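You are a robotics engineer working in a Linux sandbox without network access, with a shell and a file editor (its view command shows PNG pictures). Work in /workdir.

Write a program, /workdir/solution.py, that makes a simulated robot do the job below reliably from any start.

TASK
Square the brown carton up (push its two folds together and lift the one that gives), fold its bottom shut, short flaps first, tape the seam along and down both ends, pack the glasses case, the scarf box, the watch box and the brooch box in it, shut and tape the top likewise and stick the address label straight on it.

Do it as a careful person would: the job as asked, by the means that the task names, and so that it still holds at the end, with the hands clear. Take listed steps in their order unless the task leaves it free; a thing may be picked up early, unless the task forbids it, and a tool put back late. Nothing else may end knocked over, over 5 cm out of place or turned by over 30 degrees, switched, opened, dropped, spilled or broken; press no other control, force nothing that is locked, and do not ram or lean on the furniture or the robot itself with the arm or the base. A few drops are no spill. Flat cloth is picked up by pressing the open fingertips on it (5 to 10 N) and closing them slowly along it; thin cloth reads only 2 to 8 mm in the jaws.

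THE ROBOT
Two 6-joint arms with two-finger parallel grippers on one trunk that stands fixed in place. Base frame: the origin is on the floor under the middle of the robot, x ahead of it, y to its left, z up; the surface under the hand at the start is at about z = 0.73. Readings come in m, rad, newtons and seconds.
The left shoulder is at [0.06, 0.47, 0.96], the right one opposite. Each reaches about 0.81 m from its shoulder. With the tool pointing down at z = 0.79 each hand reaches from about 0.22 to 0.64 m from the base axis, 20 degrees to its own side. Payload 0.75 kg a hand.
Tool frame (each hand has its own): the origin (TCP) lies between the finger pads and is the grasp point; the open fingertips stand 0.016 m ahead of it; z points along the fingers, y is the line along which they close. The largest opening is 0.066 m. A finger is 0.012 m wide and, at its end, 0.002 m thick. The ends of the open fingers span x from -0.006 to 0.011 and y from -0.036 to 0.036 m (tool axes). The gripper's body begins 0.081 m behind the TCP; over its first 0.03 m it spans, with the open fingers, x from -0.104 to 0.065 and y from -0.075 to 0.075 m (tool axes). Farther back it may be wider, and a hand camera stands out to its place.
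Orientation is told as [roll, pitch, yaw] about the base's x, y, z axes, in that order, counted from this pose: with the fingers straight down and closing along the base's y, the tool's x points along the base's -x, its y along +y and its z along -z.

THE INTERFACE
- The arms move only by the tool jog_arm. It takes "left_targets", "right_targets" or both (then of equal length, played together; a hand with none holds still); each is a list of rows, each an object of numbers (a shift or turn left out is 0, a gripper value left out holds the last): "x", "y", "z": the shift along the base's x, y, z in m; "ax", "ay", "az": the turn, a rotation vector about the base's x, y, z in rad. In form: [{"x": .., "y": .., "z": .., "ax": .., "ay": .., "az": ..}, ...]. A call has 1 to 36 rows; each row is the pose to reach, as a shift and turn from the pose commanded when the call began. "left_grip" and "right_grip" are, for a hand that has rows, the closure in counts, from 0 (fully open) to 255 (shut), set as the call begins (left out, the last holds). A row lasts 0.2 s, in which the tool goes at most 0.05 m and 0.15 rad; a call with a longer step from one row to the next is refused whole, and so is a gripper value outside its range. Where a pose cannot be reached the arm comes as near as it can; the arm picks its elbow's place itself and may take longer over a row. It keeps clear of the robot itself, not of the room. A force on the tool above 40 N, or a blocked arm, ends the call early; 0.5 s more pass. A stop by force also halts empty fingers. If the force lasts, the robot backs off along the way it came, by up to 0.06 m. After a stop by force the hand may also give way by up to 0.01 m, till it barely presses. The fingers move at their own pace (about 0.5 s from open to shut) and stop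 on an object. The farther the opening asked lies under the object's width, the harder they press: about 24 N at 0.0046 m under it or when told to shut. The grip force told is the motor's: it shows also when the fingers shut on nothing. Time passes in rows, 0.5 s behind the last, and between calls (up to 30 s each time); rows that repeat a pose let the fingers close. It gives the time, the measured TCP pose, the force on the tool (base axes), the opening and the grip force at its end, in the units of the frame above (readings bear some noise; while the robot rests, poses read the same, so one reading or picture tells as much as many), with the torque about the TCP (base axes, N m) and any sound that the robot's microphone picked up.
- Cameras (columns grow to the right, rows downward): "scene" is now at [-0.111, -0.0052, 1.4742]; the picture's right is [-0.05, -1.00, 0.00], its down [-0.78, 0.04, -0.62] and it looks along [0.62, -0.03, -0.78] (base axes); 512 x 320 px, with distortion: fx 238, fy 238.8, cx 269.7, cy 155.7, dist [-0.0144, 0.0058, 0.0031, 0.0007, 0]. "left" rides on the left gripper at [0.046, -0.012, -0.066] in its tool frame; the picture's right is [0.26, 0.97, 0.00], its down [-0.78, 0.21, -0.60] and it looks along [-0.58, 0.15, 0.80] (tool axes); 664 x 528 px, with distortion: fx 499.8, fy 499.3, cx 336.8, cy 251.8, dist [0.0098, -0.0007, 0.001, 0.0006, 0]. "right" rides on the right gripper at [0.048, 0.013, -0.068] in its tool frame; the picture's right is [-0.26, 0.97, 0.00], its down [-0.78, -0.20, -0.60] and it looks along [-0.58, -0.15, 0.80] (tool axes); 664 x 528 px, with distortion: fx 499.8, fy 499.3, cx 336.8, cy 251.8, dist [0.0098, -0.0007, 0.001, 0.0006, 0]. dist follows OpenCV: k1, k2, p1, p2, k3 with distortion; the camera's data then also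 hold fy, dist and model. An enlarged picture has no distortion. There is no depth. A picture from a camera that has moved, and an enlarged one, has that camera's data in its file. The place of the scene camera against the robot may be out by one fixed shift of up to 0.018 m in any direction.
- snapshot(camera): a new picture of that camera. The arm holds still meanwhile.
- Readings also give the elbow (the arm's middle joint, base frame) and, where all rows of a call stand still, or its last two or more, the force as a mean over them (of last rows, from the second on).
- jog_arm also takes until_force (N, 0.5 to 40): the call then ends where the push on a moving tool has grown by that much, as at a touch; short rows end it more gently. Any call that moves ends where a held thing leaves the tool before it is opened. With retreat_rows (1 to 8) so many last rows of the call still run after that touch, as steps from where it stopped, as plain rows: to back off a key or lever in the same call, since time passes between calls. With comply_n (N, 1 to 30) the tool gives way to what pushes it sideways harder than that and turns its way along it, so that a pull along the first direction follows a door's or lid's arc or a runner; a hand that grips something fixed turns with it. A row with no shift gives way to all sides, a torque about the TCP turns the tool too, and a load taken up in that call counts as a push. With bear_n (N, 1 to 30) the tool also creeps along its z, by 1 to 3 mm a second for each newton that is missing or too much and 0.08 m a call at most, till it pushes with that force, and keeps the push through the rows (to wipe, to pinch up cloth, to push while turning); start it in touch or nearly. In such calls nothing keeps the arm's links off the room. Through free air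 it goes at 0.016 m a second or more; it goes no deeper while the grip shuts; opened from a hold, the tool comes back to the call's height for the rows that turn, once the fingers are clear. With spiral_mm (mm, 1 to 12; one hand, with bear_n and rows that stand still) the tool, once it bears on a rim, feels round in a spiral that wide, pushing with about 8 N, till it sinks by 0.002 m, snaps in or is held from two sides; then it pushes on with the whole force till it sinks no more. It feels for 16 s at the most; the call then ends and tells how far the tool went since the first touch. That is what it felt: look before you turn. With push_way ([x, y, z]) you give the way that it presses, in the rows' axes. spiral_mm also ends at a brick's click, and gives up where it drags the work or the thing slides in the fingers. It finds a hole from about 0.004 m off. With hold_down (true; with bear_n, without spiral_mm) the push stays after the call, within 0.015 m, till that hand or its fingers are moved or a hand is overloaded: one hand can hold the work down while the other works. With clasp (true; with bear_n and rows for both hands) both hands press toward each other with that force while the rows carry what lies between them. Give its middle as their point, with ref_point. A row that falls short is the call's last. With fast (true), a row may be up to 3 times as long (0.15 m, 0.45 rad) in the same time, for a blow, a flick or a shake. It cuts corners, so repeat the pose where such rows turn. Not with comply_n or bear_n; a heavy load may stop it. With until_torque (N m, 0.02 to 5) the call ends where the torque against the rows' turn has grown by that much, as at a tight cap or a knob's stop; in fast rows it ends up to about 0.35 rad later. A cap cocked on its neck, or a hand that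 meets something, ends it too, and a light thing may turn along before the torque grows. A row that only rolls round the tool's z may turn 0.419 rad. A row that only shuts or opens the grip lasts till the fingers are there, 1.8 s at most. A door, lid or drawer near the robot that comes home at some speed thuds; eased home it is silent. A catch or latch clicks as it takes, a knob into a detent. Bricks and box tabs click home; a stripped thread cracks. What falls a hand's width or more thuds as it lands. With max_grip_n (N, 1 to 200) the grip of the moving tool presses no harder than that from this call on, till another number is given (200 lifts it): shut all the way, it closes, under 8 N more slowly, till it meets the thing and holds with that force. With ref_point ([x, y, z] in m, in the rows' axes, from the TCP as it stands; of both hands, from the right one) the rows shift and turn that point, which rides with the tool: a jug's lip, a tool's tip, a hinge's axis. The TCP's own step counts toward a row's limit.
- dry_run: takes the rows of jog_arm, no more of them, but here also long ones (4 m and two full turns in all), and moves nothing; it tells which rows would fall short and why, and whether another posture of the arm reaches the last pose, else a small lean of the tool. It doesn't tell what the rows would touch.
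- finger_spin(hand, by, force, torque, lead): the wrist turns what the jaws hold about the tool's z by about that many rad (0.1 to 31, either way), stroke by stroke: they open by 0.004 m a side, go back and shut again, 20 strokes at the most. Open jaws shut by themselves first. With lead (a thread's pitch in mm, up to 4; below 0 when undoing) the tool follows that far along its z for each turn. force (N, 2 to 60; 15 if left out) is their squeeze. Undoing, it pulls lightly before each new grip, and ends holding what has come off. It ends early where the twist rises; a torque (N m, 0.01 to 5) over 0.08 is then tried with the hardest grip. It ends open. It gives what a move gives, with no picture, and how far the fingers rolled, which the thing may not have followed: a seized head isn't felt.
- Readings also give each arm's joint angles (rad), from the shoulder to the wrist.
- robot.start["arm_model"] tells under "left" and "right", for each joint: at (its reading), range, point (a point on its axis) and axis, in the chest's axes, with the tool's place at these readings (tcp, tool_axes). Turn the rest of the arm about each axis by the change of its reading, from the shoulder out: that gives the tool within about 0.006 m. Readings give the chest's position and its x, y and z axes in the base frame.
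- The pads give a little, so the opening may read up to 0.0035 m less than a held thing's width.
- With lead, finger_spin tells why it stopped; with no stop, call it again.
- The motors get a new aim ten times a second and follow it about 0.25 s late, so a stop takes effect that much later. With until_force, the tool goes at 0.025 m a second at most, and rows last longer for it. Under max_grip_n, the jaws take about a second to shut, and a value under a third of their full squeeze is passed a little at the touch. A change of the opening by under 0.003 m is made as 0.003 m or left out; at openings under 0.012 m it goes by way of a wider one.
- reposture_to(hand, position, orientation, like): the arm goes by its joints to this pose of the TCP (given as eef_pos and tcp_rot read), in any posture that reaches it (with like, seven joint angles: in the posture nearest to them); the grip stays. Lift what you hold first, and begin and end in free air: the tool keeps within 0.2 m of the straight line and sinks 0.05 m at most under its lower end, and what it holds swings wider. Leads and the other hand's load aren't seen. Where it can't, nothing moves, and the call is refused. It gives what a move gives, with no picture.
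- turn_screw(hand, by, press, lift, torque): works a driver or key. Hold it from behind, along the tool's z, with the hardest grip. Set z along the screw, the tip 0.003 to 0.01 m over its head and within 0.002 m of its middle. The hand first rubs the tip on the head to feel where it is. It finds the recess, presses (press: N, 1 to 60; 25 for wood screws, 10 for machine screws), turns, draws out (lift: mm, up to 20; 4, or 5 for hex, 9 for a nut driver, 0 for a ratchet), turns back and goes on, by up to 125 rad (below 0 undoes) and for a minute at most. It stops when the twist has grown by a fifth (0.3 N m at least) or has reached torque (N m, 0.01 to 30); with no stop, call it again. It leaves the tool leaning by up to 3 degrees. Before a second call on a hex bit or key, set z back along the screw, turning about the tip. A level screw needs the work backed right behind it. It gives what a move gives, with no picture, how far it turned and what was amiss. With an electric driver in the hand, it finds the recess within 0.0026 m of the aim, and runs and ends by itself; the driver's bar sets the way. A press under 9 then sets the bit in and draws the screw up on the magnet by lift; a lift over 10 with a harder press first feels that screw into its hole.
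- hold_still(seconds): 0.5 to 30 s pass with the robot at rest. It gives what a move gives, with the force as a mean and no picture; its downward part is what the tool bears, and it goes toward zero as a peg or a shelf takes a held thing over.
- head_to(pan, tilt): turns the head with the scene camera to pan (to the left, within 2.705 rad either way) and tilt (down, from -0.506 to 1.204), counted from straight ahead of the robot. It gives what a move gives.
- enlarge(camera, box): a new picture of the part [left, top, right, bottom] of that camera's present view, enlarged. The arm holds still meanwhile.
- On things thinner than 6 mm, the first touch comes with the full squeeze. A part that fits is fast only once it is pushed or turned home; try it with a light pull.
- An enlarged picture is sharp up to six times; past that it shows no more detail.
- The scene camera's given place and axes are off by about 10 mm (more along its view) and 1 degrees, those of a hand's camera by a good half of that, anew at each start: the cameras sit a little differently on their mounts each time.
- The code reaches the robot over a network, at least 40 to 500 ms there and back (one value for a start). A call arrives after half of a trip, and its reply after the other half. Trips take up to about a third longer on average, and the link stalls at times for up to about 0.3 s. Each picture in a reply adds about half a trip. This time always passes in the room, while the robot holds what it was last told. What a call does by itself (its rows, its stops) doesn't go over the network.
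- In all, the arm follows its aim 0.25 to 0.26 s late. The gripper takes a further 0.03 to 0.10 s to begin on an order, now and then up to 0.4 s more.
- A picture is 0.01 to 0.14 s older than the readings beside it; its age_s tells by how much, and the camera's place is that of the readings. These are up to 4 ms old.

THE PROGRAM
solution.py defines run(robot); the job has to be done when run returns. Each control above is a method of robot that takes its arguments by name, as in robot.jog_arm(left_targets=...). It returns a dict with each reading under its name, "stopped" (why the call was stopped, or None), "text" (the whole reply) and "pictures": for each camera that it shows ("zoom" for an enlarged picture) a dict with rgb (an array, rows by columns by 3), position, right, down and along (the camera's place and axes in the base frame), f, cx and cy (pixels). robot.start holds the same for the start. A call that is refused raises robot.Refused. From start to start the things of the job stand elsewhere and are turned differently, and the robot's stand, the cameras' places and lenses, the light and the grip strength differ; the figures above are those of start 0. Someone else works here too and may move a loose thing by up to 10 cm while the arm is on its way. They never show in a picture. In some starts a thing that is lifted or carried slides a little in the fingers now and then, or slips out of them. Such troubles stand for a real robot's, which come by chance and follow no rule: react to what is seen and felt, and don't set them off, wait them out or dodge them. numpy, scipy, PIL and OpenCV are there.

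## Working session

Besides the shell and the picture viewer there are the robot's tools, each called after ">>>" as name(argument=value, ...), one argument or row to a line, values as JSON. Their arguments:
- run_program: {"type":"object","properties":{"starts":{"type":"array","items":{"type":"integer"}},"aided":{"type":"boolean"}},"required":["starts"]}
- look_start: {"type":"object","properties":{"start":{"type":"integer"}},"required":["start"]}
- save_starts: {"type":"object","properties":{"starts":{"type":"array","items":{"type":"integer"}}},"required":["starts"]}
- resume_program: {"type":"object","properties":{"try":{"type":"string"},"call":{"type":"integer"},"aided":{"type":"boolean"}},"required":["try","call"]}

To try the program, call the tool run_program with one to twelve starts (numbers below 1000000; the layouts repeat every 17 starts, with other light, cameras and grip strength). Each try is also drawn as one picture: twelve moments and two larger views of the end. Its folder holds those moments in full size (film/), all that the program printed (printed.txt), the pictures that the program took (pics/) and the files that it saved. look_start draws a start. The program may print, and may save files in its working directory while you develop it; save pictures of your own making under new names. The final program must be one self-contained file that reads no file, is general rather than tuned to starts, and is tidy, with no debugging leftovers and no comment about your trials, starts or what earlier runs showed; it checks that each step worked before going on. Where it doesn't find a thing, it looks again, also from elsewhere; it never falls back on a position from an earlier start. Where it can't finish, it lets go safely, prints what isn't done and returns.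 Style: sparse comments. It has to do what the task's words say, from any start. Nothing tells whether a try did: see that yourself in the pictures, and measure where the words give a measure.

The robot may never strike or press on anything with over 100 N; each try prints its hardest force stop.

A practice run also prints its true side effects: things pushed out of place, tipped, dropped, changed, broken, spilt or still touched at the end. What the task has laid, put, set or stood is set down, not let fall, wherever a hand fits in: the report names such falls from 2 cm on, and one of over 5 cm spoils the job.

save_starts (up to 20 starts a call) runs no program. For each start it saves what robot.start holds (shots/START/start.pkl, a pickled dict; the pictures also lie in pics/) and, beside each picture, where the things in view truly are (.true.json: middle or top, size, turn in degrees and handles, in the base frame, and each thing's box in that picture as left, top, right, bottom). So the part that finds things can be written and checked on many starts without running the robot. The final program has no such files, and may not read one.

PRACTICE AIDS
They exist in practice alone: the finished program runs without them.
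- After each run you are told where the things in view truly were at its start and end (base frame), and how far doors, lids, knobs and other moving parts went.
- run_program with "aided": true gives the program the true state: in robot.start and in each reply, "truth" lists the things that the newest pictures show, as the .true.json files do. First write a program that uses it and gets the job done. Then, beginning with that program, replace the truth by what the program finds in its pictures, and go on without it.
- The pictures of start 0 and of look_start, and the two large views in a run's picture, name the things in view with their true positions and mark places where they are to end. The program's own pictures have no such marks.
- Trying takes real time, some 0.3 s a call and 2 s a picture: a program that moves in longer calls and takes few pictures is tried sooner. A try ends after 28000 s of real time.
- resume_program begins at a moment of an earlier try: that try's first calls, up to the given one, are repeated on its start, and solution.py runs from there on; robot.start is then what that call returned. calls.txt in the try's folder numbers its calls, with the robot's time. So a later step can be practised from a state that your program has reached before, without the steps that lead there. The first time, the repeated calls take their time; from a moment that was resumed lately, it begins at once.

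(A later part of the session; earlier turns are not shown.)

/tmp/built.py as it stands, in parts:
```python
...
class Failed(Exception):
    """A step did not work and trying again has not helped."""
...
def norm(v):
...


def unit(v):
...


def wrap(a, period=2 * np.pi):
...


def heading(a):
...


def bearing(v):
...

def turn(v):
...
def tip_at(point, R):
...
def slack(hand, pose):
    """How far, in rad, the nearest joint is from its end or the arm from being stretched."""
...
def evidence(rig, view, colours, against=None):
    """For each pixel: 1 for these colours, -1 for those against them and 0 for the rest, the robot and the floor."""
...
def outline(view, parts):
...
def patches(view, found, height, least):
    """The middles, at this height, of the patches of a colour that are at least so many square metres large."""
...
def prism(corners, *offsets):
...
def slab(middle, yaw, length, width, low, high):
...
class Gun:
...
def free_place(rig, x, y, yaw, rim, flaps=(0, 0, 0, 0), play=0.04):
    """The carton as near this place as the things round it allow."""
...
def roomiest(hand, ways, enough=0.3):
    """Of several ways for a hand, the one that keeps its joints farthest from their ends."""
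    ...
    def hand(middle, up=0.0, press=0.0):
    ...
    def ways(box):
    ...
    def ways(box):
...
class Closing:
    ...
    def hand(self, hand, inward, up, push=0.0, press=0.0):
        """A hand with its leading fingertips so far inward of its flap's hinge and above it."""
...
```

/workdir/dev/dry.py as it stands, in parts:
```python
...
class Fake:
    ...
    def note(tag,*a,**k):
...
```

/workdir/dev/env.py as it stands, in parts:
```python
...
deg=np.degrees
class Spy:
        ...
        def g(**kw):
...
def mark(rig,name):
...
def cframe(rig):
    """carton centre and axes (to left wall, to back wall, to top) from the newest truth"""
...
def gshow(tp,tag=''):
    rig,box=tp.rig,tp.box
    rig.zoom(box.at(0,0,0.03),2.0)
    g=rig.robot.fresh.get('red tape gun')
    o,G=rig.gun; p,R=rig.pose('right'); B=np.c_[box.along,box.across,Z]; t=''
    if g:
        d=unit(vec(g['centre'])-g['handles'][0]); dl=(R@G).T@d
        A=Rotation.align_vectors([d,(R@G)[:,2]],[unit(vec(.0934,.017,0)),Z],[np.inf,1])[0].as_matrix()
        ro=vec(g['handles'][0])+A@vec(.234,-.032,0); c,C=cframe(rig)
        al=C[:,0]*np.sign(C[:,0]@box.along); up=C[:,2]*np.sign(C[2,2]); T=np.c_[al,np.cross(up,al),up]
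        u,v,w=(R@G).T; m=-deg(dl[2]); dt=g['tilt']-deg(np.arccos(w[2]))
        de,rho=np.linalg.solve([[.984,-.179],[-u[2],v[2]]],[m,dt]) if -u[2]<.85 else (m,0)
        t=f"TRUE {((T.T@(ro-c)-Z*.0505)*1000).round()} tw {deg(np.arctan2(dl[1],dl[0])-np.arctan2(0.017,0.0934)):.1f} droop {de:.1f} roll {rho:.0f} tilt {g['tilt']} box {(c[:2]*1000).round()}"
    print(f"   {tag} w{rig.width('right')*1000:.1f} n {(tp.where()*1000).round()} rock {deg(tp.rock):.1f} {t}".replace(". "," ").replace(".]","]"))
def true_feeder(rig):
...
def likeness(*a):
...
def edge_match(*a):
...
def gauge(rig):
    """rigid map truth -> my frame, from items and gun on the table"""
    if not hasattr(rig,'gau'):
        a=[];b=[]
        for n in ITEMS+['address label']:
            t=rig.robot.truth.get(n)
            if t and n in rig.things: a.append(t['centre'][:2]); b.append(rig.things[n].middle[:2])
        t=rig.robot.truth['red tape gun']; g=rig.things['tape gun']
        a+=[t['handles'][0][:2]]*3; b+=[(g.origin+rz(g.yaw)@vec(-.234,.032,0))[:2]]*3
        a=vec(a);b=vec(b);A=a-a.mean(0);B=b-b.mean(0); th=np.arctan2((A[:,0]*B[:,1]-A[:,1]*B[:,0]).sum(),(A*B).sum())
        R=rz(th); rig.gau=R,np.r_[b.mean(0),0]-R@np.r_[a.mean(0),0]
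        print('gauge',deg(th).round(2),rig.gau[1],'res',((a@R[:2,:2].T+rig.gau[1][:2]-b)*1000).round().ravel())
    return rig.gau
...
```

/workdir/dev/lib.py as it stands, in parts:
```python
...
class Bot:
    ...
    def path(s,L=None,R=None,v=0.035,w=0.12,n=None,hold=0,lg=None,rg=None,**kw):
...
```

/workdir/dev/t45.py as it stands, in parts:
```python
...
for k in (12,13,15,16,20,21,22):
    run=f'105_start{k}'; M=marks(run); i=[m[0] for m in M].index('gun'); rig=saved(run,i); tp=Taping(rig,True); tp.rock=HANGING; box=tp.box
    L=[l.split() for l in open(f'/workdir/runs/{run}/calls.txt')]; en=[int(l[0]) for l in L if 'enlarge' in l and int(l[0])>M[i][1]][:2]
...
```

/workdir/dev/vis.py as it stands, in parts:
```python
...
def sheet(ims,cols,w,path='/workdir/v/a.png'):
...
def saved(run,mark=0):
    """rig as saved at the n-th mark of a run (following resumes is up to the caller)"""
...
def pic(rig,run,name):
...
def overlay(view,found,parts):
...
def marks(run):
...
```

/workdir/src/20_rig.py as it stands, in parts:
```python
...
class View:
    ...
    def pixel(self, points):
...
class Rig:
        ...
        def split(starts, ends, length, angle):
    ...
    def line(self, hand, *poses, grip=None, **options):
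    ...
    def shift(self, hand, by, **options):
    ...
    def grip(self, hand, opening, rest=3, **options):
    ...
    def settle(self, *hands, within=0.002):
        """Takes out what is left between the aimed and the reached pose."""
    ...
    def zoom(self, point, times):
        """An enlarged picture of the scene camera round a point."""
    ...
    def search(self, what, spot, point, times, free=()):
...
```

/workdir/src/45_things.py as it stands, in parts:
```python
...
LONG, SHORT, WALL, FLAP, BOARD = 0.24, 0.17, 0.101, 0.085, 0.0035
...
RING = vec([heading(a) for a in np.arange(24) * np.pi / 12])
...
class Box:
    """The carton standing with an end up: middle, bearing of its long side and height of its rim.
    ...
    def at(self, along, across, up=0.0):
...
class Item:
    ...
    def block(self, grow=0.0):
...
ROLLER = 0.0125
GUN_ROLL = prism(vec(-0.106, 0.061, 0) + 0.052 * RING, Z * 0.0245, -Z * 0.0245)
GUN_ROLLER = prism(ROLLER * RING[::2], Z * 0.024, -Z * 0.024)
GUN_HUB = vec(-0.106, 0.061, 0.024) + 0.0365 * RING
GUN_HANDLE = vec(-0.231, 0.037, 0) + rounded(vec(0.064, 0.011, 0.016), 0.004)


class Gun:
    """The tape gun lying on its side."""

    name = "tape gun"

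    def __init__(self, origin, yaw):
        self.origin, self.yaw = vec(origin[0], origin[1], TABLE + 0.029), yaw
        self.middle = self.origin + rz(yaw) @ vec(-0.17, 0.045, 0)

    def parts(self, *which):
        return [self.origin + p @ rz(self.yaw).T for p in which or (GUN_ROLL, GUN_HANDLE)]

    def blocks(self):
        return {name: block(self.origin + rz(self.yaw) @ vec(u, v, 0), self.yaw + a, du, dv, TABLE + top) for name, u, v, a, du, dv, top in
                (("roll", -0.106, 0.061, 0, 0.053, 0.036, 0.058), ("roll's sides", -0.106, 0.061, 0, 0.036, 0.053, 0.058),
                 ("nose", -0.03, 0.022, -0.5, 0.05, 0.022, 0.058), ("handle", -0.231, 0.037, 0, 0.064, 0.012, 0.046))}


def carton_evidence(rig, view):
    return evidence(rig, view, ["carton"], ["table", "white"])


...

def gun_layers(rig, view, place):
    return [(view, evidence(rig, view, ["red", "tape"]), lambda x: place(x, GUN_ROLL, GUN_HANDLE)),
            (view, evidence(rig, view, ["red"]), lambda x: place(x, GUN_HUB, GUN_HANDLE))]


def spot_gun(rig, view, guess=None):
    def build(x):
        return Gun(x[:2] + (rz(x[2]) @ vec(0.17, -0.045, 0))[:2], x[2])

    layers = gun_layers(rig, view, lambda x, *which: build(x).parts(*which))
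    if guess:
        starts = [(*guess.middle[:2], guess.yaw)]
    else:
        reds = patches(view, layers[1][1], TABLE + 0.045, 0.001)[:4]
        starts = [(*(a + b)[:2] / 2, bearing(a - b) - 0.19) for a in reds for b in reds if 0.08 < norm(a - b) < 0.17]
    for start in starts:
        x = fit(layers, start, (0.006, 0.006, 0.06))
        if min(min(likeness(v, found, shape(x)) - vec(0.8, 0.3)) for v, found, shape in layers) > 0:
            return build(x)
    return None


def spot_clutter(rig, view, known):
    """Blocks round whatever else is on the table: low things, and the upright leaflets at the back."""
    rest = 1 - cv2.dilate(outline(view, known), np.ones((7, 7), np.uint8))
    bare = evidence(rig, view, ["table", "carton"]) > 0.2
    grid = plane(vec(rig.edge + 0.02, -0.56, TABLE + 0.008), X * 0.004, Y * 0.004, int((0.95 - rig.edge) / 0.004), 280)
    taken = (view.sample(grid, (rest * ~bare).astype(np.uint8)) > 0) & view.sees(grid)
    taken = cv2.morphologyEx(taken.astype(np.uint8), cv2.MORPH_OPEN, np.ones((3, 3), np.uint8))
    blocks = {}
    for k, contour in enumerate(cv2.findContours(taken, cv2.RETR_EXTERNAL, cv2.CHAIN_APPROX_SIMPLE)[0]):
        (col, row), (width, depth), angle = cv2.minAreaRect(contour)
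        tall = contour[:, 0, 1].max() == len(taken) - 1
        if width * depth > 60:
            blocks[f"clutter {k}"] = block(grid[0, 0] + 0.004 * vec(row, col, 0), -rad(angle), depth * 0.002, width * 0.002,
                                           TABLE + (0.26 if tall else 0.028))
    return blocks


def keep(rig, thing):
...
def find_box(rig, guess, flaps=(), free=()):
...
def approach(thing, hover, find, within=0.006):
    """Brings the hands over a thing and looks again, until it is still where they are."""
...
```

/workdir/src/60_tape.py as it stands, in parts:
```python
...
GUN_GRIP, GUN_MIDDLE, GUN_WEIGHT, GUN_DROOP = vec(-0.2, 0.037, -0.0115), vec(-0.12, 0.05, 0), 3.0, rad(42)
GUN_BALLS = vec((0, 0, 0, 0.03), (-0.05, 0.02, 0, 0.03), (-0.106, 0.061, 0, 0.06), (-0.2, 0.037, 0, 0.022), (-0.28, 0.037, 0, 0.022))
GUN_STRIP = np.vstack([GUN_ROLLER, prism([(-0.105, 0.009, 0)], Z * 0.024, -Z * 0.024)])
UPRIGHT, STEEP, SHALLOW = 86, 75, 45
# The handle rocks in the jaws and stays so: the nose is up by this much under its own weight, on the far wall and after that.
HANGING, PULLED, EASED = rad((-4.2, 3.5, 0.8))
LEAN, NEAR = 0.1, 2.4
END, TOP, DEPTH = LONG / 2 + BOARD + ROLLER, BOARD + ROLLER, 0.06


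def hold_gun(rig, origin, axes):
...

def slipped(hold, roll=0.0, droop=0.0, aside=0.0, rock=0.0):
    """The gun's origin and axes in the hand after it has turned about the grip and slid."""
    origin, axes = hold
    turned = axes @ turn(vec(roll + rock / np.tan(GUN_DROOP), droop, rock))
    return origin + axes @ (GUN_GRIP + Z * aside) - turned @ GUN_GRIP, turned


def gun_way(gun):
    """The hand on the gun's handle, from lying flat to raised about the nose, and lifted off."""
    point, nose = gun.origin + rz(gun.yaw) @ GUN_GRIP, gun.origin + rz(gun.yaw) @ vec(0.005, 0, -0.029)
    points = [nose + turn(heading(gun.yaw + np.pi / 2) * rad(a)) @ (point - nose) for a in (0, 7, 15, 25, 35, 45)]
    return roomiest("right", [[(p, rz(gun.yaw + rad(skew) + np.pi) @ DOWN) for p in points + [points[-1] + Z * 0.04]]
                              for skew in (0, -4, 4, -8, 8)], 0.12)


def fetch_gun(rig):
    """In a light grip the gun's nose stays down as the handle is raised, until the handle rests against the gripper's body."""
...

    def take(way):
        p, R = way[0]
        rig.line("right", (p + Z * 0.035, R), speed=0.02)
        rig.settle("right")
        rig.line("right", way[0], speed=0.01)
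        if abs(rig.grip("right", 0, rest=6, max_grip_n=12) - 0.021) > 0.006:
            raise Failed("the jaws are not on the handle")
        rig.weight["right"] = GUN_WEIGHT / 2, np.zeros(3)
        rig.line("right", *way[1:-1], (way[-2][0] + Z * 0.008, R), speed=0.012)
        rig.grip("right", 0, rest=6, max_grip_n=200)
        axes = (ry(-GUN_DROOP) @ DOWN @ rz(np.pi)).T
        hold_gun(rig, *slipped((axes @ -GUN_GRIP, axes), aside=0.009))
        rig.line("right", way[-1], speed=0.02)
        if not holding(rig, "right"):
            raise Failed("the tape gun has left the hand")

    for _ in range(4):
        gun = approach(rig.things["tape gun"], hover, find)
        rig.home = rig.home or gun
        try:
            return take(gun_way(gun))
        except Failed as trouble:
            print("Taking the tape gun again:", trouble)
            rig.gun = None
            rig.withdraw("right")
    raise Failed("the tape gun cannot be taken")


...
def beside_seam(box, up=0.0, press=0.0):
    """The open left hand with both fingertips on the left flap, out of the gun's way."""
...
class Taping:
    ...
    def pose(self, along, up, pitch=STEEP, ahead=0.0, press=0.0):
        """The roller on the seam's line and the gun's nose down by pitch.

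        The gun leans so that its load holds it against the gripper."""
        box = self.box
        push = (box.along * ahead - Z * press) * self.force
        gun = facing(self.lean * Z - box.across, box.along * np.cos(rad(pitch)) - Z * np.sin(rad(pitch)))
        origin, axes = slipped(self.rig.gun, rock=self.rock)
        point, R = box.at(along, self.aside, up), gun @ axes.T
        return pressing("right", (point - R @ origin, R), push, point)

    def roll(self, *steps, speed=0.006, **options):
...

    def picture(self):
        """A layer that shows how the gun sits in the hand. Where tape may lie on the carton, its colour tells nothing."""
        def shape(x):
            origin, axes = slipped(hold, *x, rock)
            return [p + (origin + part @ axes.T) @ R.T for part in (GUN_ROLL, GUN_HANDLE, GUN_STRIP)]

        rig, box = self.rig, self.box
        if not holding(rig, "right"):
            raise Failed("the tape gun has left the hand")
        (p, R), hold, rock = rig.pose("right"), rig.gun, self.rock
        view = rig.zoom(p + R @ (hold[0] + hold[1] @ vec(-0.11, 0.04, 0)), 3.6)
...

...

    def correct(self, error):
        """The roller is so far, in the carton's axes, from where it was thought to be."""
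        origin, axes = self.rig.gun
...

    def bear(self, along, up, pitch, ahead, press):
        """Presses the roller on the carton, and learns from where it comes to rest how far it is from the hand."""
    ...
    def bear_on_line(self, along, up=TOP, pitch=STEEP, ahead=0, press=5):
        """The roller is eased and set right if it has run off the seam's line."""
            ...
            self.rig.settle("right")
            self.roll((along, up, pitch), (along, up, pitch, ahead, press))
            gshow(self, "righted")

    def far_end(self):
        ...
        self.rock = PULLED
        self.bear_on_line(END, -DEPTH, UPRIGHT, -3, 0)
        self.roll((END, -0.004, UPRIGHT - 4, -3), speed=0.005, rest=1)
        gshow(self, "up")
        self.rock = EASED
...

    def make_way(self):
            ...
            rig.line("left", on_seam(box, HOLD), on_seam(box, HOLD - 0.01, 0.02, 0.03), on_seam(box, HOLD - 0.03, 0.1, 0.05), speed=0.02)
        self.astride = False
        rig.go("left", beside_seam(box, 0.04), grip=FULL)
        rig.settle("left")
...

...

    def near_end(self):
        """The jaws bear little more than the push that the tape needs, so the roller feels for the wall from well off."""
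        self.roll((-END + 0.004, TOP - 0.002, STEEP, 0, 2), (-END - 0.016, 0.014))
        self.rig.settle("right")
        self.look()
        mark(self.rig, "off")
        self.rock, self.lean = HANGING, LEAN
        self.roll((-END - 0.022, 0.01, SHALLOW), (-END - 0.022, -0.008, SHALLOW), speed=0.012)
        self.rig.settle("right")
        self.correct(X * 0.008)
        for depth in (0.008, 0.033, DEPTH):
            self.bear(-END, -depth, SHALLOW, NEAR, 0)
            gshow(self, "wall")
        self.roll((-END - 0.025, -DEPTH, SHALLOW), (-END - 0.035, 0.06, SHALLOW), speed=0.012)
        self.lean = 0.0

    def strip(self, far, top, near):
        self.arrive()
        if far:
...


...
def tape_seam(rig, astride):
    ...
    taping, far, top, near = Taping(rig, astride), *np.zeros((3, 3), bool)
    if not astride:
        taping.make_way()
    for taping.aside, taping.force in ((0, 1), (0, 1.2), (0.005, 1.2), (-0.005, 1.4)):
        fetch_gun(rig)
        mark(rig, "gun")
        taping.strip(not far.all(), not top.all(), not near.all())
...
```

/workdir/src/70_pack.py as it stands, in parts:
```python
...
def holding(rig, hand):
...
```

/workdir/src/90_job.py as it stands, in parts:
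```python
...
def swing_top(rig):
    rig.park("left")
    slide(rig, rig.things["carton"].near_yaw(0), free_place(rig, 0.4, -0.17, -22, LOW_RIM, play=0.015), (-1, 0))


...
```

View /workdir/v/a.png

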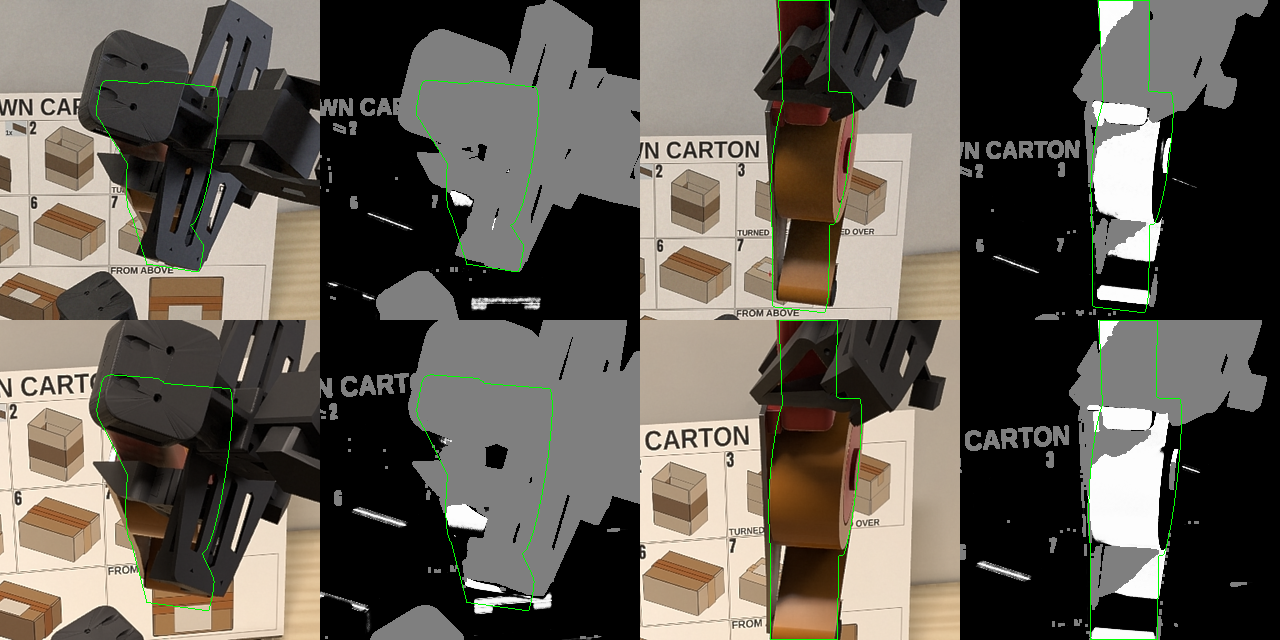

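```bash
cd /workdir && python - <<'E'
s=open('src/60_tape.py').read()
def rep(a,b):
    global s
    assert s.count(a)==1,a
    s=s.replace(a,b)
rep('''UPRIGHT, STEEP, SHALLOW = 86, 75, 45
''','''UPRIGHT, STEEP = 86, 75
''')
rep('''LEAN, NEAR = 0.1, 2.4
END, TOP, DEPTH = LONG / 2 + BOARD + ROLLER, BOARD + ROLLER, 0.06
''','''END, TOP, DEPTH = LONG / 2 + BOARD + ROLLER, BOARD + ROLLER, 0.058
''')
rep('''def slipped(hold, roll=0.0, droop=0.0, aside=0.0, rock=0.0):''','''def slipped(hold, droop=0.0, aside=0.0, rock=0.0):''')
rep('''vec(roll + rock / np.tan(GUN_DROOP), droop, rock)''','''vec(rock / np.tan(GUN_DROOP), droop, rock)''')
a=s.index('    def picture(self):'); b=s.index('    def correct(self, error):')
s=s[:a]+'''    def see_gun(self, spread):
        """Fits how the gun sits in the hand. Neither the tape on the carton nor the roll's card core tells anything."""
        def shape(x, parts=(GUN_ROLL, GUN_HANDLE, GUN_STRIP)):
            origin, axes = slipped(rig.gun, *x, self.rock)
            return [p + (origin + part @ axes.T) @ R.T for part in parts]

        rig, box = self.rig, self.box
        if not holding(rig, "right"):
            raise Failed("the tape gun has left the hand")
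        p, R = rig.pose("right")
        view = rig.zoom(shape((0, 0))[0].mean(0), 3.6)
        strip = outline(view, [slab(box.middle, box.yaw, LONG + 0.012, 0.052, box.rim - 0.05, box.rim + BOARD)])
        found = evidence(rig, view, ["red", "tape"]) - strip * evidence(rig, view, ["tape"], [])
        for reach in (1, 3):
            x = fit([(view, found, shape)], np.zeros(2), vec(spread) * reach, stay=60)
            match, seen = edge_match(view, found * (1 - outline(view, shape(x, [GUN_CORE]))), shape(x, [GUN_ROLL]))
            print(f"   hold {np.degrees(x[0]):.1f} {x[1] * 1000:.1f} match {match:.2f} {seen:.2f}", end="")  #dev
            if match > 0.72 and seen > 0.15 and abs(x).max() < 0.3:
                hold_gun(rig, *slipped(rig.gun, *x))
                return True
        return False

    def look(self):
        """The gun hides the carton's far end, so only a shift across the seam is believed."""
        box = find_box(self.rig, self.box)
        self.box = keep(self.rig, Box(box.at((self.box.middle - box.middle) @ box.along, 0), box.yaw, box.rim, box.flaps))
        self.see_gun((0.025, 0.0003))
        gshow(self)

    def arrive(self):
        self.rock = HANGING
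        for along in (0.12, 0.09, 0.06):
            self.rig.go("right", self.pose(along, 0.09), pace=0.6)
            if self.see_gun((0.06, 0.007)):
                gshow(self, "arrived")
                return
        raise Failed("the tape gun is not seen in the hand")

'''+s[b:]
rep('''            self.roll((along, up, pitch), (along, up, pitch, ahead, press))
            gshow(self, "righted")''','''            self.roll((along, up, pitch))
            self.bear(along, up, pitch, ahead, press)
            gshow(self, "righted")''')
rep('''        self.bear_on_line(END, -DEPTH, UPRIGHT, -3, 0)
        self.roll((END, -0.004, UPRIGHT - 4, -3), speed=0.005, rest=1)
''','''        self.bear_on_line(END, -DEPTH, UPRIGHT, -3.5, 0)
        self.bear(END, -0.032, UPRIGHT - 2, -3.5, 0)
        self.roll((END, -0.004, UPRIGHT - 4, -3.5), speed=0.005, rest=1)
''')
a=s.index('    def near_end(self):'); b=s.index('    def strip(self')
s=s[:a]+'''    def near_end(self):
        """The jaws bear the push best if the gun lies as flat as the robot's platform allows, and leans against the gripper."""
        pitch = 20 if self.box.rim > LOW_RIM else 33
        self.roll((-END + 0.004, TOP - 0.002, STEEP, 0, 2), (-END - 0.016, 0.014))
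        self.rig.settle("right")
        self.look()
        mark(self.rig, "off")
        self.rock, self.lean = HANGING, 0.12
        self.roll((-END - 0.024, 0.012, pitch), (-END - 0.024, -0.008, pitch), speed=0.012)
        self.rig.settle("right")
        self.correct(X * 0.005)
        for depth in (0.008, 0.032, DEPTH):
            self.bear(-END, -depth, pitch, 3.1, 0)
            gshow(self, "wall")
        self.roll((-END - 0.015, -DEPTH + 0.005, pitch), (-END - 0.03, 0.02, pitch), (-END - 0.035, 0.06, 45), speed=0.012)
        self.lean = 0.0

'''+s[b:]
rep('''        """The roller on the seam's line and the gun's nose down by pitch.

        The gun leans so that its load holds it against the gripper."""''','''        """The roller on the seam's line and the gun's nose down by pitch."""''')
rep('''    if not astride:
        taping.make_way()
    for taping.aside, taping.force in ((0, 1), (0, 1.2), (0.005, 1.2), (-0.005, 1.4)):
        fetch_gun(rig)
''','''    for taping.aside, taping.force in ((0, 1), (0, 1.15), (-0.006, 1.15), (0.006, 1.25)):
        if not taping.astride:
            taping.make_way()
        fetch_gun(rig)
        taping.box = find_box(rig, taping.box)
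''')
rep('''        self.astride = False
        rig.go("left", beside_seam(box, 0.04), grip=FULL)''','''        elif norm(rig.aim["left"][0] - beside_seam(box)[0]) < 0.1:
            rig.line("left", (rig.pose("left")[0] + Z * 0.03, rig.pose("left")[1]), speed=0.015)
        self.astride = False
        rig.go("left", beside_seam(box, 0.04), grip=FULL)''')
open('src/60_tape.py','w').write(s)
s=open('src/45_things.py').read()
rep('''GUN_HANDLE =''','''GUN_CORE = vec(-0.106, 0.061, 0.024) + 0.046 * RING
GUN_HANDLE =''')
open('src/45_things.py','w').write(s)
s=open('src/90_job.py').read()
rep('''free_place(rig, 0.4, -0.17, -22, LOW_RIM, play=0.015)''','''free_place(rig, 0.42, -0.155, -22, LOW_RIM, play=0.015)''')
open('src/90_job.py','w').write(s)
s=open('dev/env.py').read()
a=s.index("        d=unit(vec(g['centre'])-g['handles'][0])"); b=s.index("    print(f\"   {tag} w{rig")
s=s[:a]+'''        d=vec(g['centre'])-g['handles'][0]; M=R@slipped(rig.gun,rock=tp.rock)[1]
        def res(x):
            A=M@turn(x); return np.r_[(A@vec(.0934,.017,0)-d)/.0004,(deg(np.arccos(A[2,2]))-g['tilt'])/.3,wrap(bearing(A[:,0])-rad(g['yaw']))*norm(A[:2,0])/.003,x[0]/.2]
        x=least_squares(res,np.zeros(3)).x; A=M@turn(x)
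        ro=vec(g['handles'][0])+A@vec(.234,-.032,0); c,C=cframe(rig)
        al=C[:,0]*np.sign(C[:,0]@box.along); up=C[:,2]*np.sign(C[2,2]); T=np.c_[al,np.cross(up,al),up]
        t=f"TRUE {((T.T@(ro-c)-Z*.0505)*1000).round()} err {deg(x).round()} axis {deg(T.T@A[:,2])[::2].round()} box {(c[:2]*1000).round()}"
'''+s[b:]
open('dev/env.py','w').write(s)
E
cat src/70_pack.py | sed -n 1,30p; grep -n "def holding" -A8 src/*.py | head -12; python - <<'E'
import sys; sys.path.insert(0,'/workdir/dev')
import env
E
python dev/mont.py 105_start14 2 640 $(ls runs/105_start14/pics/*zoom.png | tail -6 | head -2 | sed 's#.*/pics#pics#'); cp v/a.png v/b.png;  python dev/mont.py 105_start19 2 640 $(ls runs/105_start19/pics/*zoom.png | tail -6 | head -2 | sed 's#.*/pics#pics#'); python -c "
import cv2,numpy as np; cv2.imwrite('/workdir/v/a.png',np.vstack([cv2.imread('/workdir/v/b.png'),cv2.imread('/workdir/v/a.png')]))"
```

```text
# Packing

SLOTS = {"glasses case": (-0.035, 0.034), "scarf box": (-0.042, -0.034), "watch box": (0.07, -0.034), "brooch box": (0.078, 0.034)}
ITEM_GRIP = 8
FLOOR = TABLE + 2 * BOARD


def item_grasp(item, turned, tilt):
    """The hand on an item, leaning by tilt toward its camera's side."""
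    R = rz(item.yaw + turned + np.pi) @ DOWN @ ry(tilt)
    return item.middle + Z * (item.height - 0.012) - 0.008 * R[:, 2], R


def fits(hand, pose, blocks, margin=0.004):
    """Whether the hand can come straight down to this pose."""
    return min(slack(hand, (pose[0] + Z * up, pose[1])) for up in (0, 0.07)) > 0.06 and clearance(hand, pose, blocks) > margin


def holds(item, blocks, hands=HANDS, tilts=sorted(range(-40, 35, 5), key=abs), margin=0.004):
    return ((hand, (turned, rad(tilt))) for tilt in tilts for turned in np.arange(0, 2 * np.pi, item.period) for hand in hands
            if fits(hand, item_grasp(item, turned, rad(tilt)), blocks, margin))


def packing_hold(item, blocks, margin=0.004):
    return next(holds(item, blocks, ["right"], (0, 10, 20)[::1 if item.length > 0.1 else -1], margin), None)


def relay(rig, item):
src/70_pack.py:116:def holding(rig, hand):
src/70_pack.py-117-    return len(rig.load[hand]) > 0 and rig.width(hand) > 0.012
src/70_pack.py-118-
src/70_pack.py-119-
src/70_pack.py-120-def take(rig, hand, item, hold):
src/70_pack.py-121-    """Tells whether the item is in the hand."""
src/70_pack.py-122-    item = hover_over(rig, hand, item, lambda seen: item_grasp(seen, *hold), FULL)
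src/70_pack.py-123-    if not item:
src/70_pack.py-124-        return False
/workdir/runs/105_start14 2 (1280, 400)
/workdir/runs/105_start19 2 (1280, 400)
```

View /workdir/v/a.png

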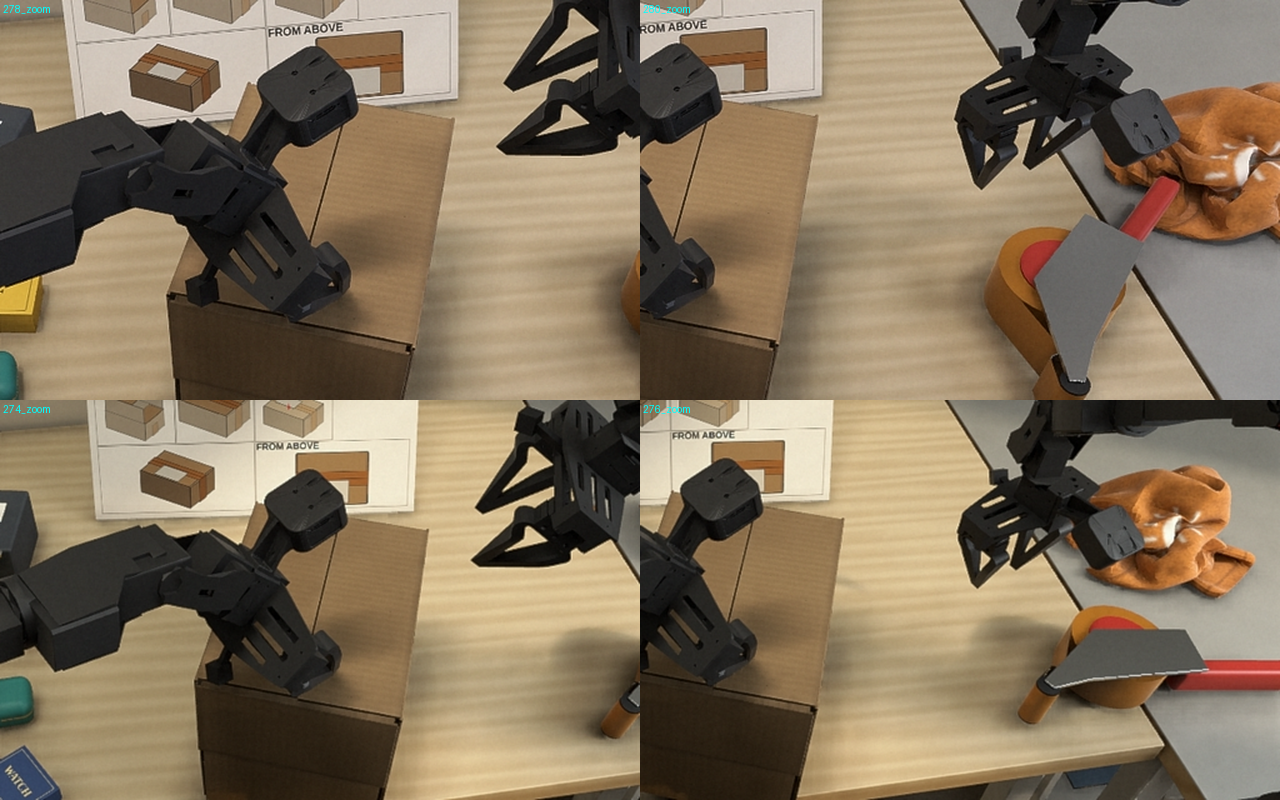

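```bash
cd /workdir && for r in 105_start14 105_start19 104_start10; do grep -A4 -m1 "MARK gun" runs/$r/log.txt | cut -c1-330; n=$(grep -m1 "MARK gun" runs/$r/log.txt | awk '{print $4}'); sed -n "$((n-2)),$((n+3))p" runs/$r/calls.txt | tr '\n' ';'; echo; done; grep -h "left the tool" runs/10[345]_*/log.txt | grep ">>" | cut -c1-200 | sort | uniq -c | sort -rn | head -20; for r in runs/10[45]_*; do grep -B3 ">>.*left the tool" $r/log.txt | grep -q . && echo $r $(grep -n -m3 ">>.*left the tool" $r/log.txt | cut -c1-16) / $(grep "MARK gun" $r/log.txt | awk '{print $4}'); done
```

```text
MARK gun call 164 t=281.6
   [166]>> heard: thud | stopped in row 7 (right hand): the held thing left the tool; the commanded pose is now the measured one
     F [0.9, -3.3, 4.6] [-1.5, 0.5, -0.2] qL [1.096, 0.799, 0.0, 0.909, 0.082, 0.714, -0.124] qR [0.339, -0.297, 0.0, 1.723, -0.44, 0.597, 0.028]
Trouble: stopped in row 7 (right hand): the held thing left the tool; the commanded pose is now the measured one
['<lambda>:44', 'seal:28', 'tape_seam:288', 'strip:236', 'arrive:151', 'go:237', 'travel:233', 'follow:138']
162 279.5 s jog_arm;163 280.5 s jog_arm;164 281.6 s hold_still;165 289.6 s jog_arm;166 292.0 s jog_arm;167 292.1 s enlarge;
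MARK gun call 163 t=274.6
   [165]>> heard: thud | stopped in row 5 (right hand): the held thing left the tool; the commanded pose is now the measured one
     F [1.3, -5.8, 4.6] [-0.9, 0.1, -1.0] qL [1.103, 0.834, 0.0, 0.826, 0.068, 0.824, -0.103] qR [0.253, -0.295, 0.0, 1.703, -0.429, 0.663, 0.115]
Trouble: stopped in row 5 (right hand): the held thing left the tool; the commanded pose is now the measured one
['<lambda>:44', 'seal:28', 'tape_seam:288', 'strip:236', 'arrive:151', 'go:237', 'travel:233', 'follow:138']
161 272.6 s jog_arm;162 273.6 s jog_arm;163 274.6 s hold_still;164 282.6 s jog_arm;165 284.5 s jog_arm;166 284.5 s enlarge;
MARK gun call 156 t=335.2
   hold [-9.2 -3.3] 5.3 match 0.88 0.68
   before n [150   2 -63] rock -4.2 TRUE [151  -2 -61] tw -4.3 droop -1.7 roll 0 tilt 90 box [ 410 -172]
   give 0.7   on n [136   3 -62] rock 3.5 TRUE [137   1 -63] tw 2.9 droop -1.3 roll 0 tilt 90 box [ 409 -172]
   [167]>> heard: rip, rip
154 332.6 s jog_arm;155 333.9 s jog_arm;156 335.2 s hold_still;157 343.4 s jog_arm;158 351.1 s jog_arm;159 351.5 s enlarge;
      1    [746]>> heard: rip | stopped in row 5 (right hand): the held thing left the tool; the commanded pose is now the measured one
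      1    [563]>> stopped in row 10 (left hand): the held thing left the tool; the commanded pose is now the measured one
      1    [552]>> stopped in row 5 (right hand): the held thing left the tool; the commanded pose is now the measured one
      1    [495]>> stopped in row 8 (right hand): the held thing left the tool; the commanded pose is now the measured one
      1    [488]>> heard: thud | stopped in row 11 (right hand): the held thing left the tool; the commanded pose is now the measured one
      1    [464]>> stopped in row 1 (left hand): the held thing left the tool; the commanded pose is now the measured one
      1    [166]>> heard: thud | stopped in row 7 (right hand): the held thing left the tool; the commanded pose is now the measured one
      1    [165]>> heard: thud | stopped in row 5 (right hand): the held thing left the tool; the commanded pose is now the measured one
runs/104_start0 153: [563]>> s / 167 276 372 421 853 952 1012 1063
runs/104_start10 132: [488]>> h / 156 250 297 347 416
runs/104_start4 125: [464]>> s / 154 261 308 655 743 791 839 904
runs/105_start14 26: [166]>> he / 164
runs/105_start15 116: [495]>> s / 149 257 327 393 494 531 645 702 753
runs/105_start19 26: [165]>> he / 163
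runs/105_start22 172: [746]>> h / 173 274 350 421 501 598 655 730
runs/105_start23 124: [552]>> s / 175 280 332 382 768 839 947
```

```bash
cd /workdir && python - <<'E'
def rep(a,b):
    global s
    assert s.count(a)==1,a
    s=s.replace(a,b)
s=open('src/45_things.py').read()
a=s.index('class Gun:'); b=s.index('def carton_evidence')
s=s[:a]+'''class Gun:
    """The tape gun lying on its side plate or, flipped, with that plate up."""

    name, flipped = "tape gun", False

    def __init__(self, middle, yaw, flipped=False):
        self.middle, self.yaw, self.flipped = vec(middle[0], middle[1], TABLE + 0.029 - 0.003 * flipped), yaw, flipped

    def at(self, points):
        return self.middle + (points - vec(-0.17, 0.045, 0)) @ (rz(self.yaw) @ rx(np.pi * self.flipped)).T

    def parts(self, *which):
        return [self.at(p) for p in which or (GUN_ROLL, GUN_HANDLE)]

    def blocks(self):
        return {name: block(self.at(vec(u, v, 0)), self.yaw + a * (-1) ** self.flipped, du, dv, TABLE + top) for name, u, v, a, du, dv, top in
                (("roll", -0.106, 0.061, 0, 0.053, 0.036, 0.058), ("roll's sides", -0.106, 0.061, 0, 0.036, 0.053, 0.058),
                 ("nose", -0.03, 0.022, -0.5, 0.05, 0.022, 0.058), ("handle", -0.231, 0.037, 0, 0.064, 0.012, 0.046))}


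'''+s[b:]
a=s.index('def gun_layers'); b=s.index('def spot_clutter')
s=s[:a]+'''def spot_gun(rig, view, guess=None):
    """Fits the gun where it is guessed, or with its hub and handle on two red patches."""
    layers = [(view, evidence(rig, view, ["red", "tape"]), lambda x: Gun(x, x[2]).parts()),
              (view, evidence(rig, view, ["red"]), lambda x: Gun(x, x[2]).parts(GUN_HUB, GUN_HANDLE))]
    reds = patches(view, layers[1][1], TABLE + 0.045, 0.001)[:4]
    starts = [(*(a + b)[:2] / 2, bearing(a - b) - 0.19) for a in reds for b in reds if 0.08 < norm(a - b) < 0.17]
    for start in ([(*guess.middle[:2], guess.yaw)] if guess else []) + starts:
        x = fit(layers, start, (0.006, 0.006, 0.06))
        if min(min(likeness(v, found, shape(x)) - vec(0.8, 0.3)) for v, found, shape in layers) > 0:
            return Gun(x, x[2])
    return None


def spot_flipped_gun(rig, view):
    """The grey plate hides most of the hub, so the search begins at the handle."""
    layers = [(view, evidence(rig, view, ["red", "tape"], ["table", "carton"]), lambda x: Gun(x, x[2], True).parts(GUN_ROLL, GUN_STRIP)),
              (view, evidence(rig, view, ["red"]), lambda x: Gun(x, x[2], True).parts(GUN_HANDLE.clip(None, (-0.186, 1, 1))))]
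    for p in patches(view, layers[1][1], TABLE + 0.035, 0.0015)[:4]:
        start = max((np.r_[(p + heading(a) * 0.07)[:2], a] for a in np.arange(32) * np.pi / 16),
                    key=lambda x: sum((found * outline(view, shape(x))).sum() for _, found, shape in layers))
        x = fit(layers, start, (0.008, 0.008, 0.1))
        print("flipped", x, [likeness(v, found, shape(x)) for v, found, shape in layers])  #dev
        if min(min(likeness(v, found, shape(x)) - vec(0.7, 0.3)) for v, found, shape in layers) > 0:
            return Gun(x, x[2], True)
    return None


'''+s[b:]
rep('''GUN_HUB =''','''GUN_STRIP = np.vstack([GUN_ROLLER, prism([(-0.105, 0.009, 0)], Z * 0.024, -Z * 0.024)])
GUN_HUB =''')
open('src/45_things.py','w').write(s)
s=open('src/60_tape.py').read()
rep('''GUN_STRIP = np.vstack([GUN_ROLLER, prism([(-0.105, 0.009, 0)], Z * 0.024, -Z * 0.024)])
''','')
a=s.index('def gun_way'); b=s.index('    def take(way):')
s=s[:a]+'''def gun_arc(gun, grip, angles, skew):
    """The hand on the gun's handle while this is raised about the nose, and then lifted off."""
    nose = gun.at(X * 0.005) * (1, 1, 0) + Z * TABLE
    points = [nose + turn(heading(gun.yaw + np.pi / 2) * rad(a)) @ (gun.at(grip) - nose) for a in angles]
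    return [(p, rz(gun.yaw + rad(skew) + np.pi) @ DOWN) for p in points + [points[-1] + Z * 0.04]]


def gun_way(gun):
    return roomiest("right", [gun_arc(gun, GUN_GRIP, (0, 7, 15, 25, 35, 45), skew) for skew in (0, -4, 4, -8, 8)], 0.12)


def handy(gun):
    return not gun.flipped and min(slack("right", pose) for pose in gun_way(gun)) > -0.02


def homeward(gun, home):
    """Ways to raise the gun by its tail until it hangs, and to lay it down at home. The leaning hand decides to which side."""
    options = []
    for pull, skew in itertools.product((0, 0.5, 1), (0, 180)):
        up = gun_arc(gun, GUN_TAIL, range(0, 76, 15), skew)
        up = [tip_at(p + (up[0][0] - p) * (pull, pull, 0) - Z * 0.004, R) for p, R in up]
        down = [tip_at(p - Z * 0.002, turn(heading(home.yaw - np.pi / 2) * rad(lean)) @ R) for (p, R), lean in
                zip(gun_arc(home, GUN_TAIL, range(0, 76, 15), skew + 180 * gun.flipped), (0, 0, 0, 10, 20, 32, 32))]
        options.append((up, down[::-1]))
    return max(options, key=lambda ways: min(0.15, *[slack("right", pose) for pose in ways[0] + ways[1]]))


def grasp_handle(rig, pose):
    rig.line("right", (pose[0] + Z * 0.035, pose[1]), speed=0.02)
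    rig.settle("right")
    rig.line("right", pose, speed=0.01)
    if abs(rig.grip("right", 0, rest=6, max_grip_n=12) - 0.021) > 0.006:
        raise Failed("the jaws are not on the handle")


def bring_gun_home(rig, gun):
    up, down = homeward(gun, rig.home)
    grasp_handle(rig, up[0])
    rig.weight["right"] = GUN_WEIGHT, np.zeros(3)
    rig.line("right", *up[1:], speed=0.012)
    rig.load["right"] = [vec((0, 0, 0.13, 0.08), (0, 0, 0.22, 0.05))]
    rig.note("hanging")
    rig.go("right", down[0], pace=0.5)
    rig.note("hanging")
    rig.load["right"], rig.weight["right"] = (), (GUN_WEIGHT / 2, np.zeros(3))
    rig.line("right", *down[1:], speed=0.01, rest=1)
    rig.weight["right"] = 0.0, np.zeros(3)
    rig.grip("right", 0.05, max_grip_n=200)
    rig.shift("right", Z * 0.08, speed=0.02)
    keep(rig, rig.home)


def fetch_gun(rig):
    """In a light grip the gun's nose stays down as the handle is raised, until the handle rests against the gripper's body."""
    def hover(gun):
        p, R = gun_way(gun)[0] if handy(gun) or not rig.home else homeward(gun, rig.home)[0][0]
        rig.go("right", (p + Z * 0.09, R), grip=0.055)

    def find(gun):
        return keep(rig, rig.search("tape gun", lambda view: spot_gun(rig, view, gun) or spot_flipped_gun(rig, view), gun.middle, 3.2, ["right"]))

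'''+s[b:]
rep('''        p, R = way[0]
        rig.line("right", (p + Z * 0.035, R), speed=0.02)
        rig.settle("right")
        rig.line("right", way[0], speed=0.01)
        if abs(rig.grip("right", 0, rest=6, max_grip_n=12) - 0.021) > 0.006:
            raise Failed("the jaws are not on the handle")
''','''        grasp_handle(rig, way[0])
''')
rep('''(way[-2][0] + Z * 0.008, R)''','''(way[-2][0] + Z * 0.008, way[-2][1])''')
rep('''    for _ in range(4):
        gun = approach(rig.things["tape gun"], hover, find)
        rig.home = rig.home or gun
        try:
            return take(gun_way(gun))
''','''    for _ in range(5):
        gun = approach(rig.things["tape gun"], hover, find)
        rig.home = rig.home or gun
        try:
            if handy(gun):
                return take(gun_way(gun))
            bring_gun_home(rig, gun)
''')
rep('''GUN_BALLS =''','''GUN_TAIL = vec(-0.24, 0.037, 0)
GUN_BALLS =''')
open('src/60_tape.py','w').write(s)
s=open('dev/env.py').read()
rep("(g.origin+rz(g.yaw)@vec(-.234,.032,0))[:2]","g.at(vec(-.234,.032,0))[:2]")
open('dev/env.py','w').write(s)
E
grep -n "\.origin\|gun_layers" src/*.py; cd dev; cat > t46.py <<'E'
from vis import *
ims=[]
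for k in (14,19):
    run=f'105_start{k}'; M=marks(run); rig=saved(run,[m[0] for m in M].index('gun'))
    fs=sorted(glob.glob(f'/workdir/runs/{run}/pics/*.png'),key=lambda f:int(os.path.basename(f).split('_')[0]))[-9:]
    print('home',rig.home.middle,deg(rig.home.yaw))
    for f in fs:
        n=os.path.basename(f)[:-4]
        if 'left' in n or 'scene' in n: continue
        v=pic(rig,run,n); print(n,spot_gun(rig,v),end=' '); g=spot_flipped_gun(rig,v)
        if g:
            ims.append(overlay(v,evidence(rig,v,['red','tape'],['table','carton']),g.parts(GUN_ROLL,GUN_HANDLE,GUN_STRIP))[len(ims)%2]); last=g
    up,down=homeward(last,rig.home); print(); print([round(slack('right',p),2) for p in up+down],up[-1][0],down[0][0])
sheet(ims[:3]+ims[-3:],3,420)
E
python t46.py 2>&1 | sed 's/np.float[0-9]*//g' | sed -E 's/([0-9]\.[0-9]{3})[0-9]+/\1/g' | cut -c1-170
```

```text
home [ 0.506 -0.482  0.759] 9.550
276_zoom None 277_zoom None 278_zoom None 280_zoom None flipped [ 0.424 -0.584  2.226] [((0.798), (0.373)), ((0.575), (0.916))]
281_zoom None flipped [ 0.425 -0.584  2.235] [((0.768), (0.466)), ((0.577), (0.899))]
285_zoom None flipped [ 0.425 -0.585  2.235] [((0.799), (0.449)), ((0.591), (0.931))]
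286_zoom None flipped [ 0.427 -0.586  2.233] [((0.764), (0.443)), ((0.582), (0.926))]
288_right None flipped [ 0.49  -0.701  5.378] [((0.0), (0.0)), ((0.890), (0.485))]
290_zoom None Traceback (most recent call last):
  File "/workdir/dev/t46.py", line 13, in <module>
    up,down=homeward(last,rig.home); print(); print([round(slack('right',p),2) for p in up+down],up[-1][0],down[0][0])
                     ^^^^
NameError: name 'last' is not defined. Did you mean: 'list'?
```

View /workdir/v/a.png

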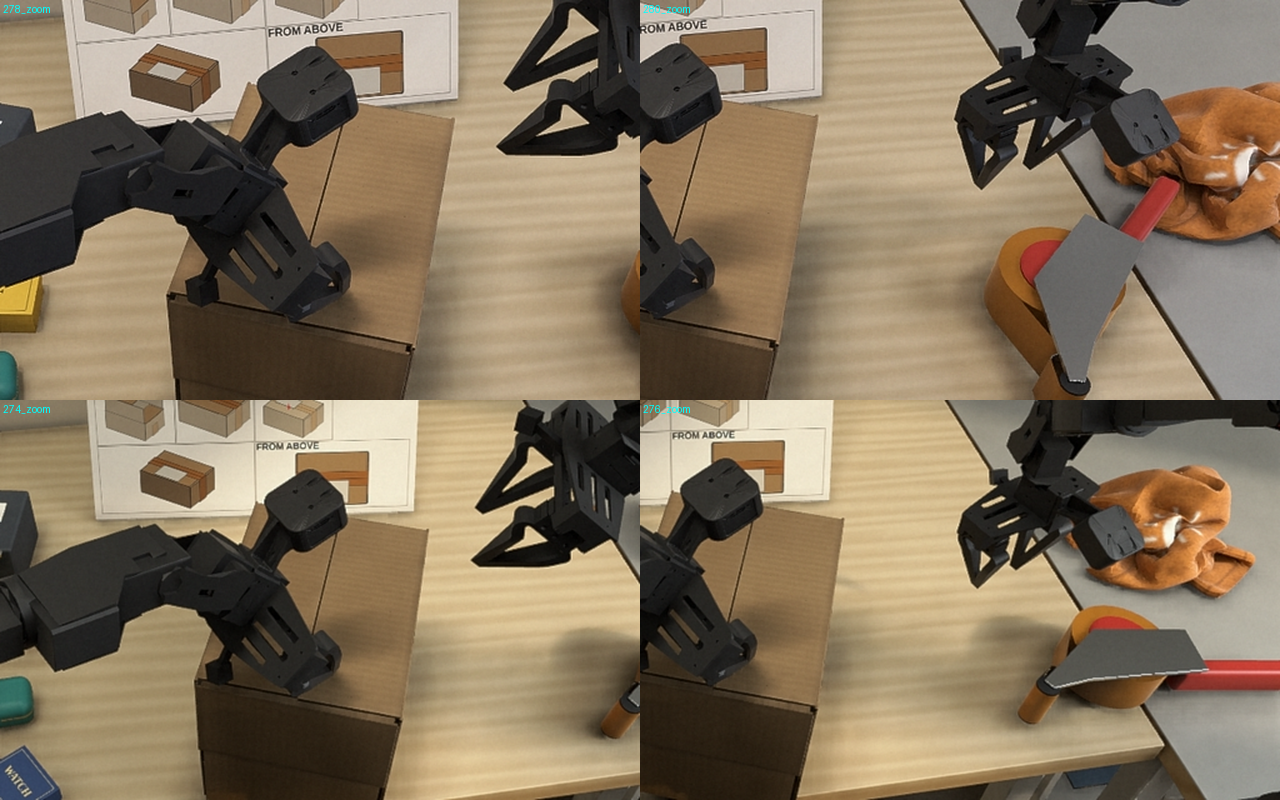

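```bash
cd /workdir/dev; cat > t46.py <<'E'
from vis import *
L=env.likeness; env.likeness=lambda *a:tuple(vec(L(*a))+(.3,0))
ims=[]
for k,n in ((14,'285_zoom'),(19,'281_zoom')):
    run=f'105_start{k}'; M=marks(run); rig=saved(run,[m[0] for m in M].index('gun'))
    v=pic(rig,run,n); g=spot_flipped_gun(rig,v); uv=v.pixel(g.middle).astype(int); P=g.parts(GUN_ROLL,GUN_HANDLE,GUN_STRIP)
    cut=lambda i:np.pad(i,((90,90),(90,90),(0,0)))[uv[1]:uv[1]+180,uv[0]:uv[0]+180]
    ims+=[cut(i) for i in overlay(v,evidence(rig,v,['red','tape'],['table','carton']),P)+overlay(v,evidence(rig,v,['red']),P)[1:]]
    up,down=homeward(g,rig.home); print([round(slack('right',p),2) for p in up+down],up[-1][0],down[0][0])
sheet(ims,3,420)
E
python t46.py 2>&1 | sed 's/np.float[0-9]*//g' | sed -E 's/([0-9]\.[0-9]{3})[0-9]+/\1/g' | cut -c1-200
```

```text
flipped [ 0.425 -0.585  2.235] [((1.099), (0.449)), ((0.891), (0.931))]
[(0.62), (0.71), (0.74), (0.78), (0.83), (0.88), (0.76), (0.45), (0.5), (0.55), (0.62), (0.68), (0.75), (0.55)] [ 0.334 -0.482  1.025] [ 0.637 -0.468  1.026]
Traceback (most recent call last):
  File "/workdir/dev/t46.py", line 6, in <module>
    v=pic(rig,run,n); g=spot_flipped_gun(rig,v); uv=v.pixel(g.middle).astype(int); P=g.parts(GUN_ROLL,GUN_HANDLE,GUN_STRIP)
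  File "/workdir/dev/vis.py", line 19, in pic
    d=sorted(glob.glob(f'/workdir/runs/{run}*'))[0]; j=json.load(open(f'{d}/pics/{name}.json')); j['rgb']=cv2.imread(f'{d}/pics/{name}.png')[...,::-1]
                                                                 ~~~~^^^^^^^^^^^^^^^^^^^^^^^^^
FileNotFoundError: [Errno 2] No such file or directory: '/workdir/runs/105_start19/pics/281_zoom.json'
```

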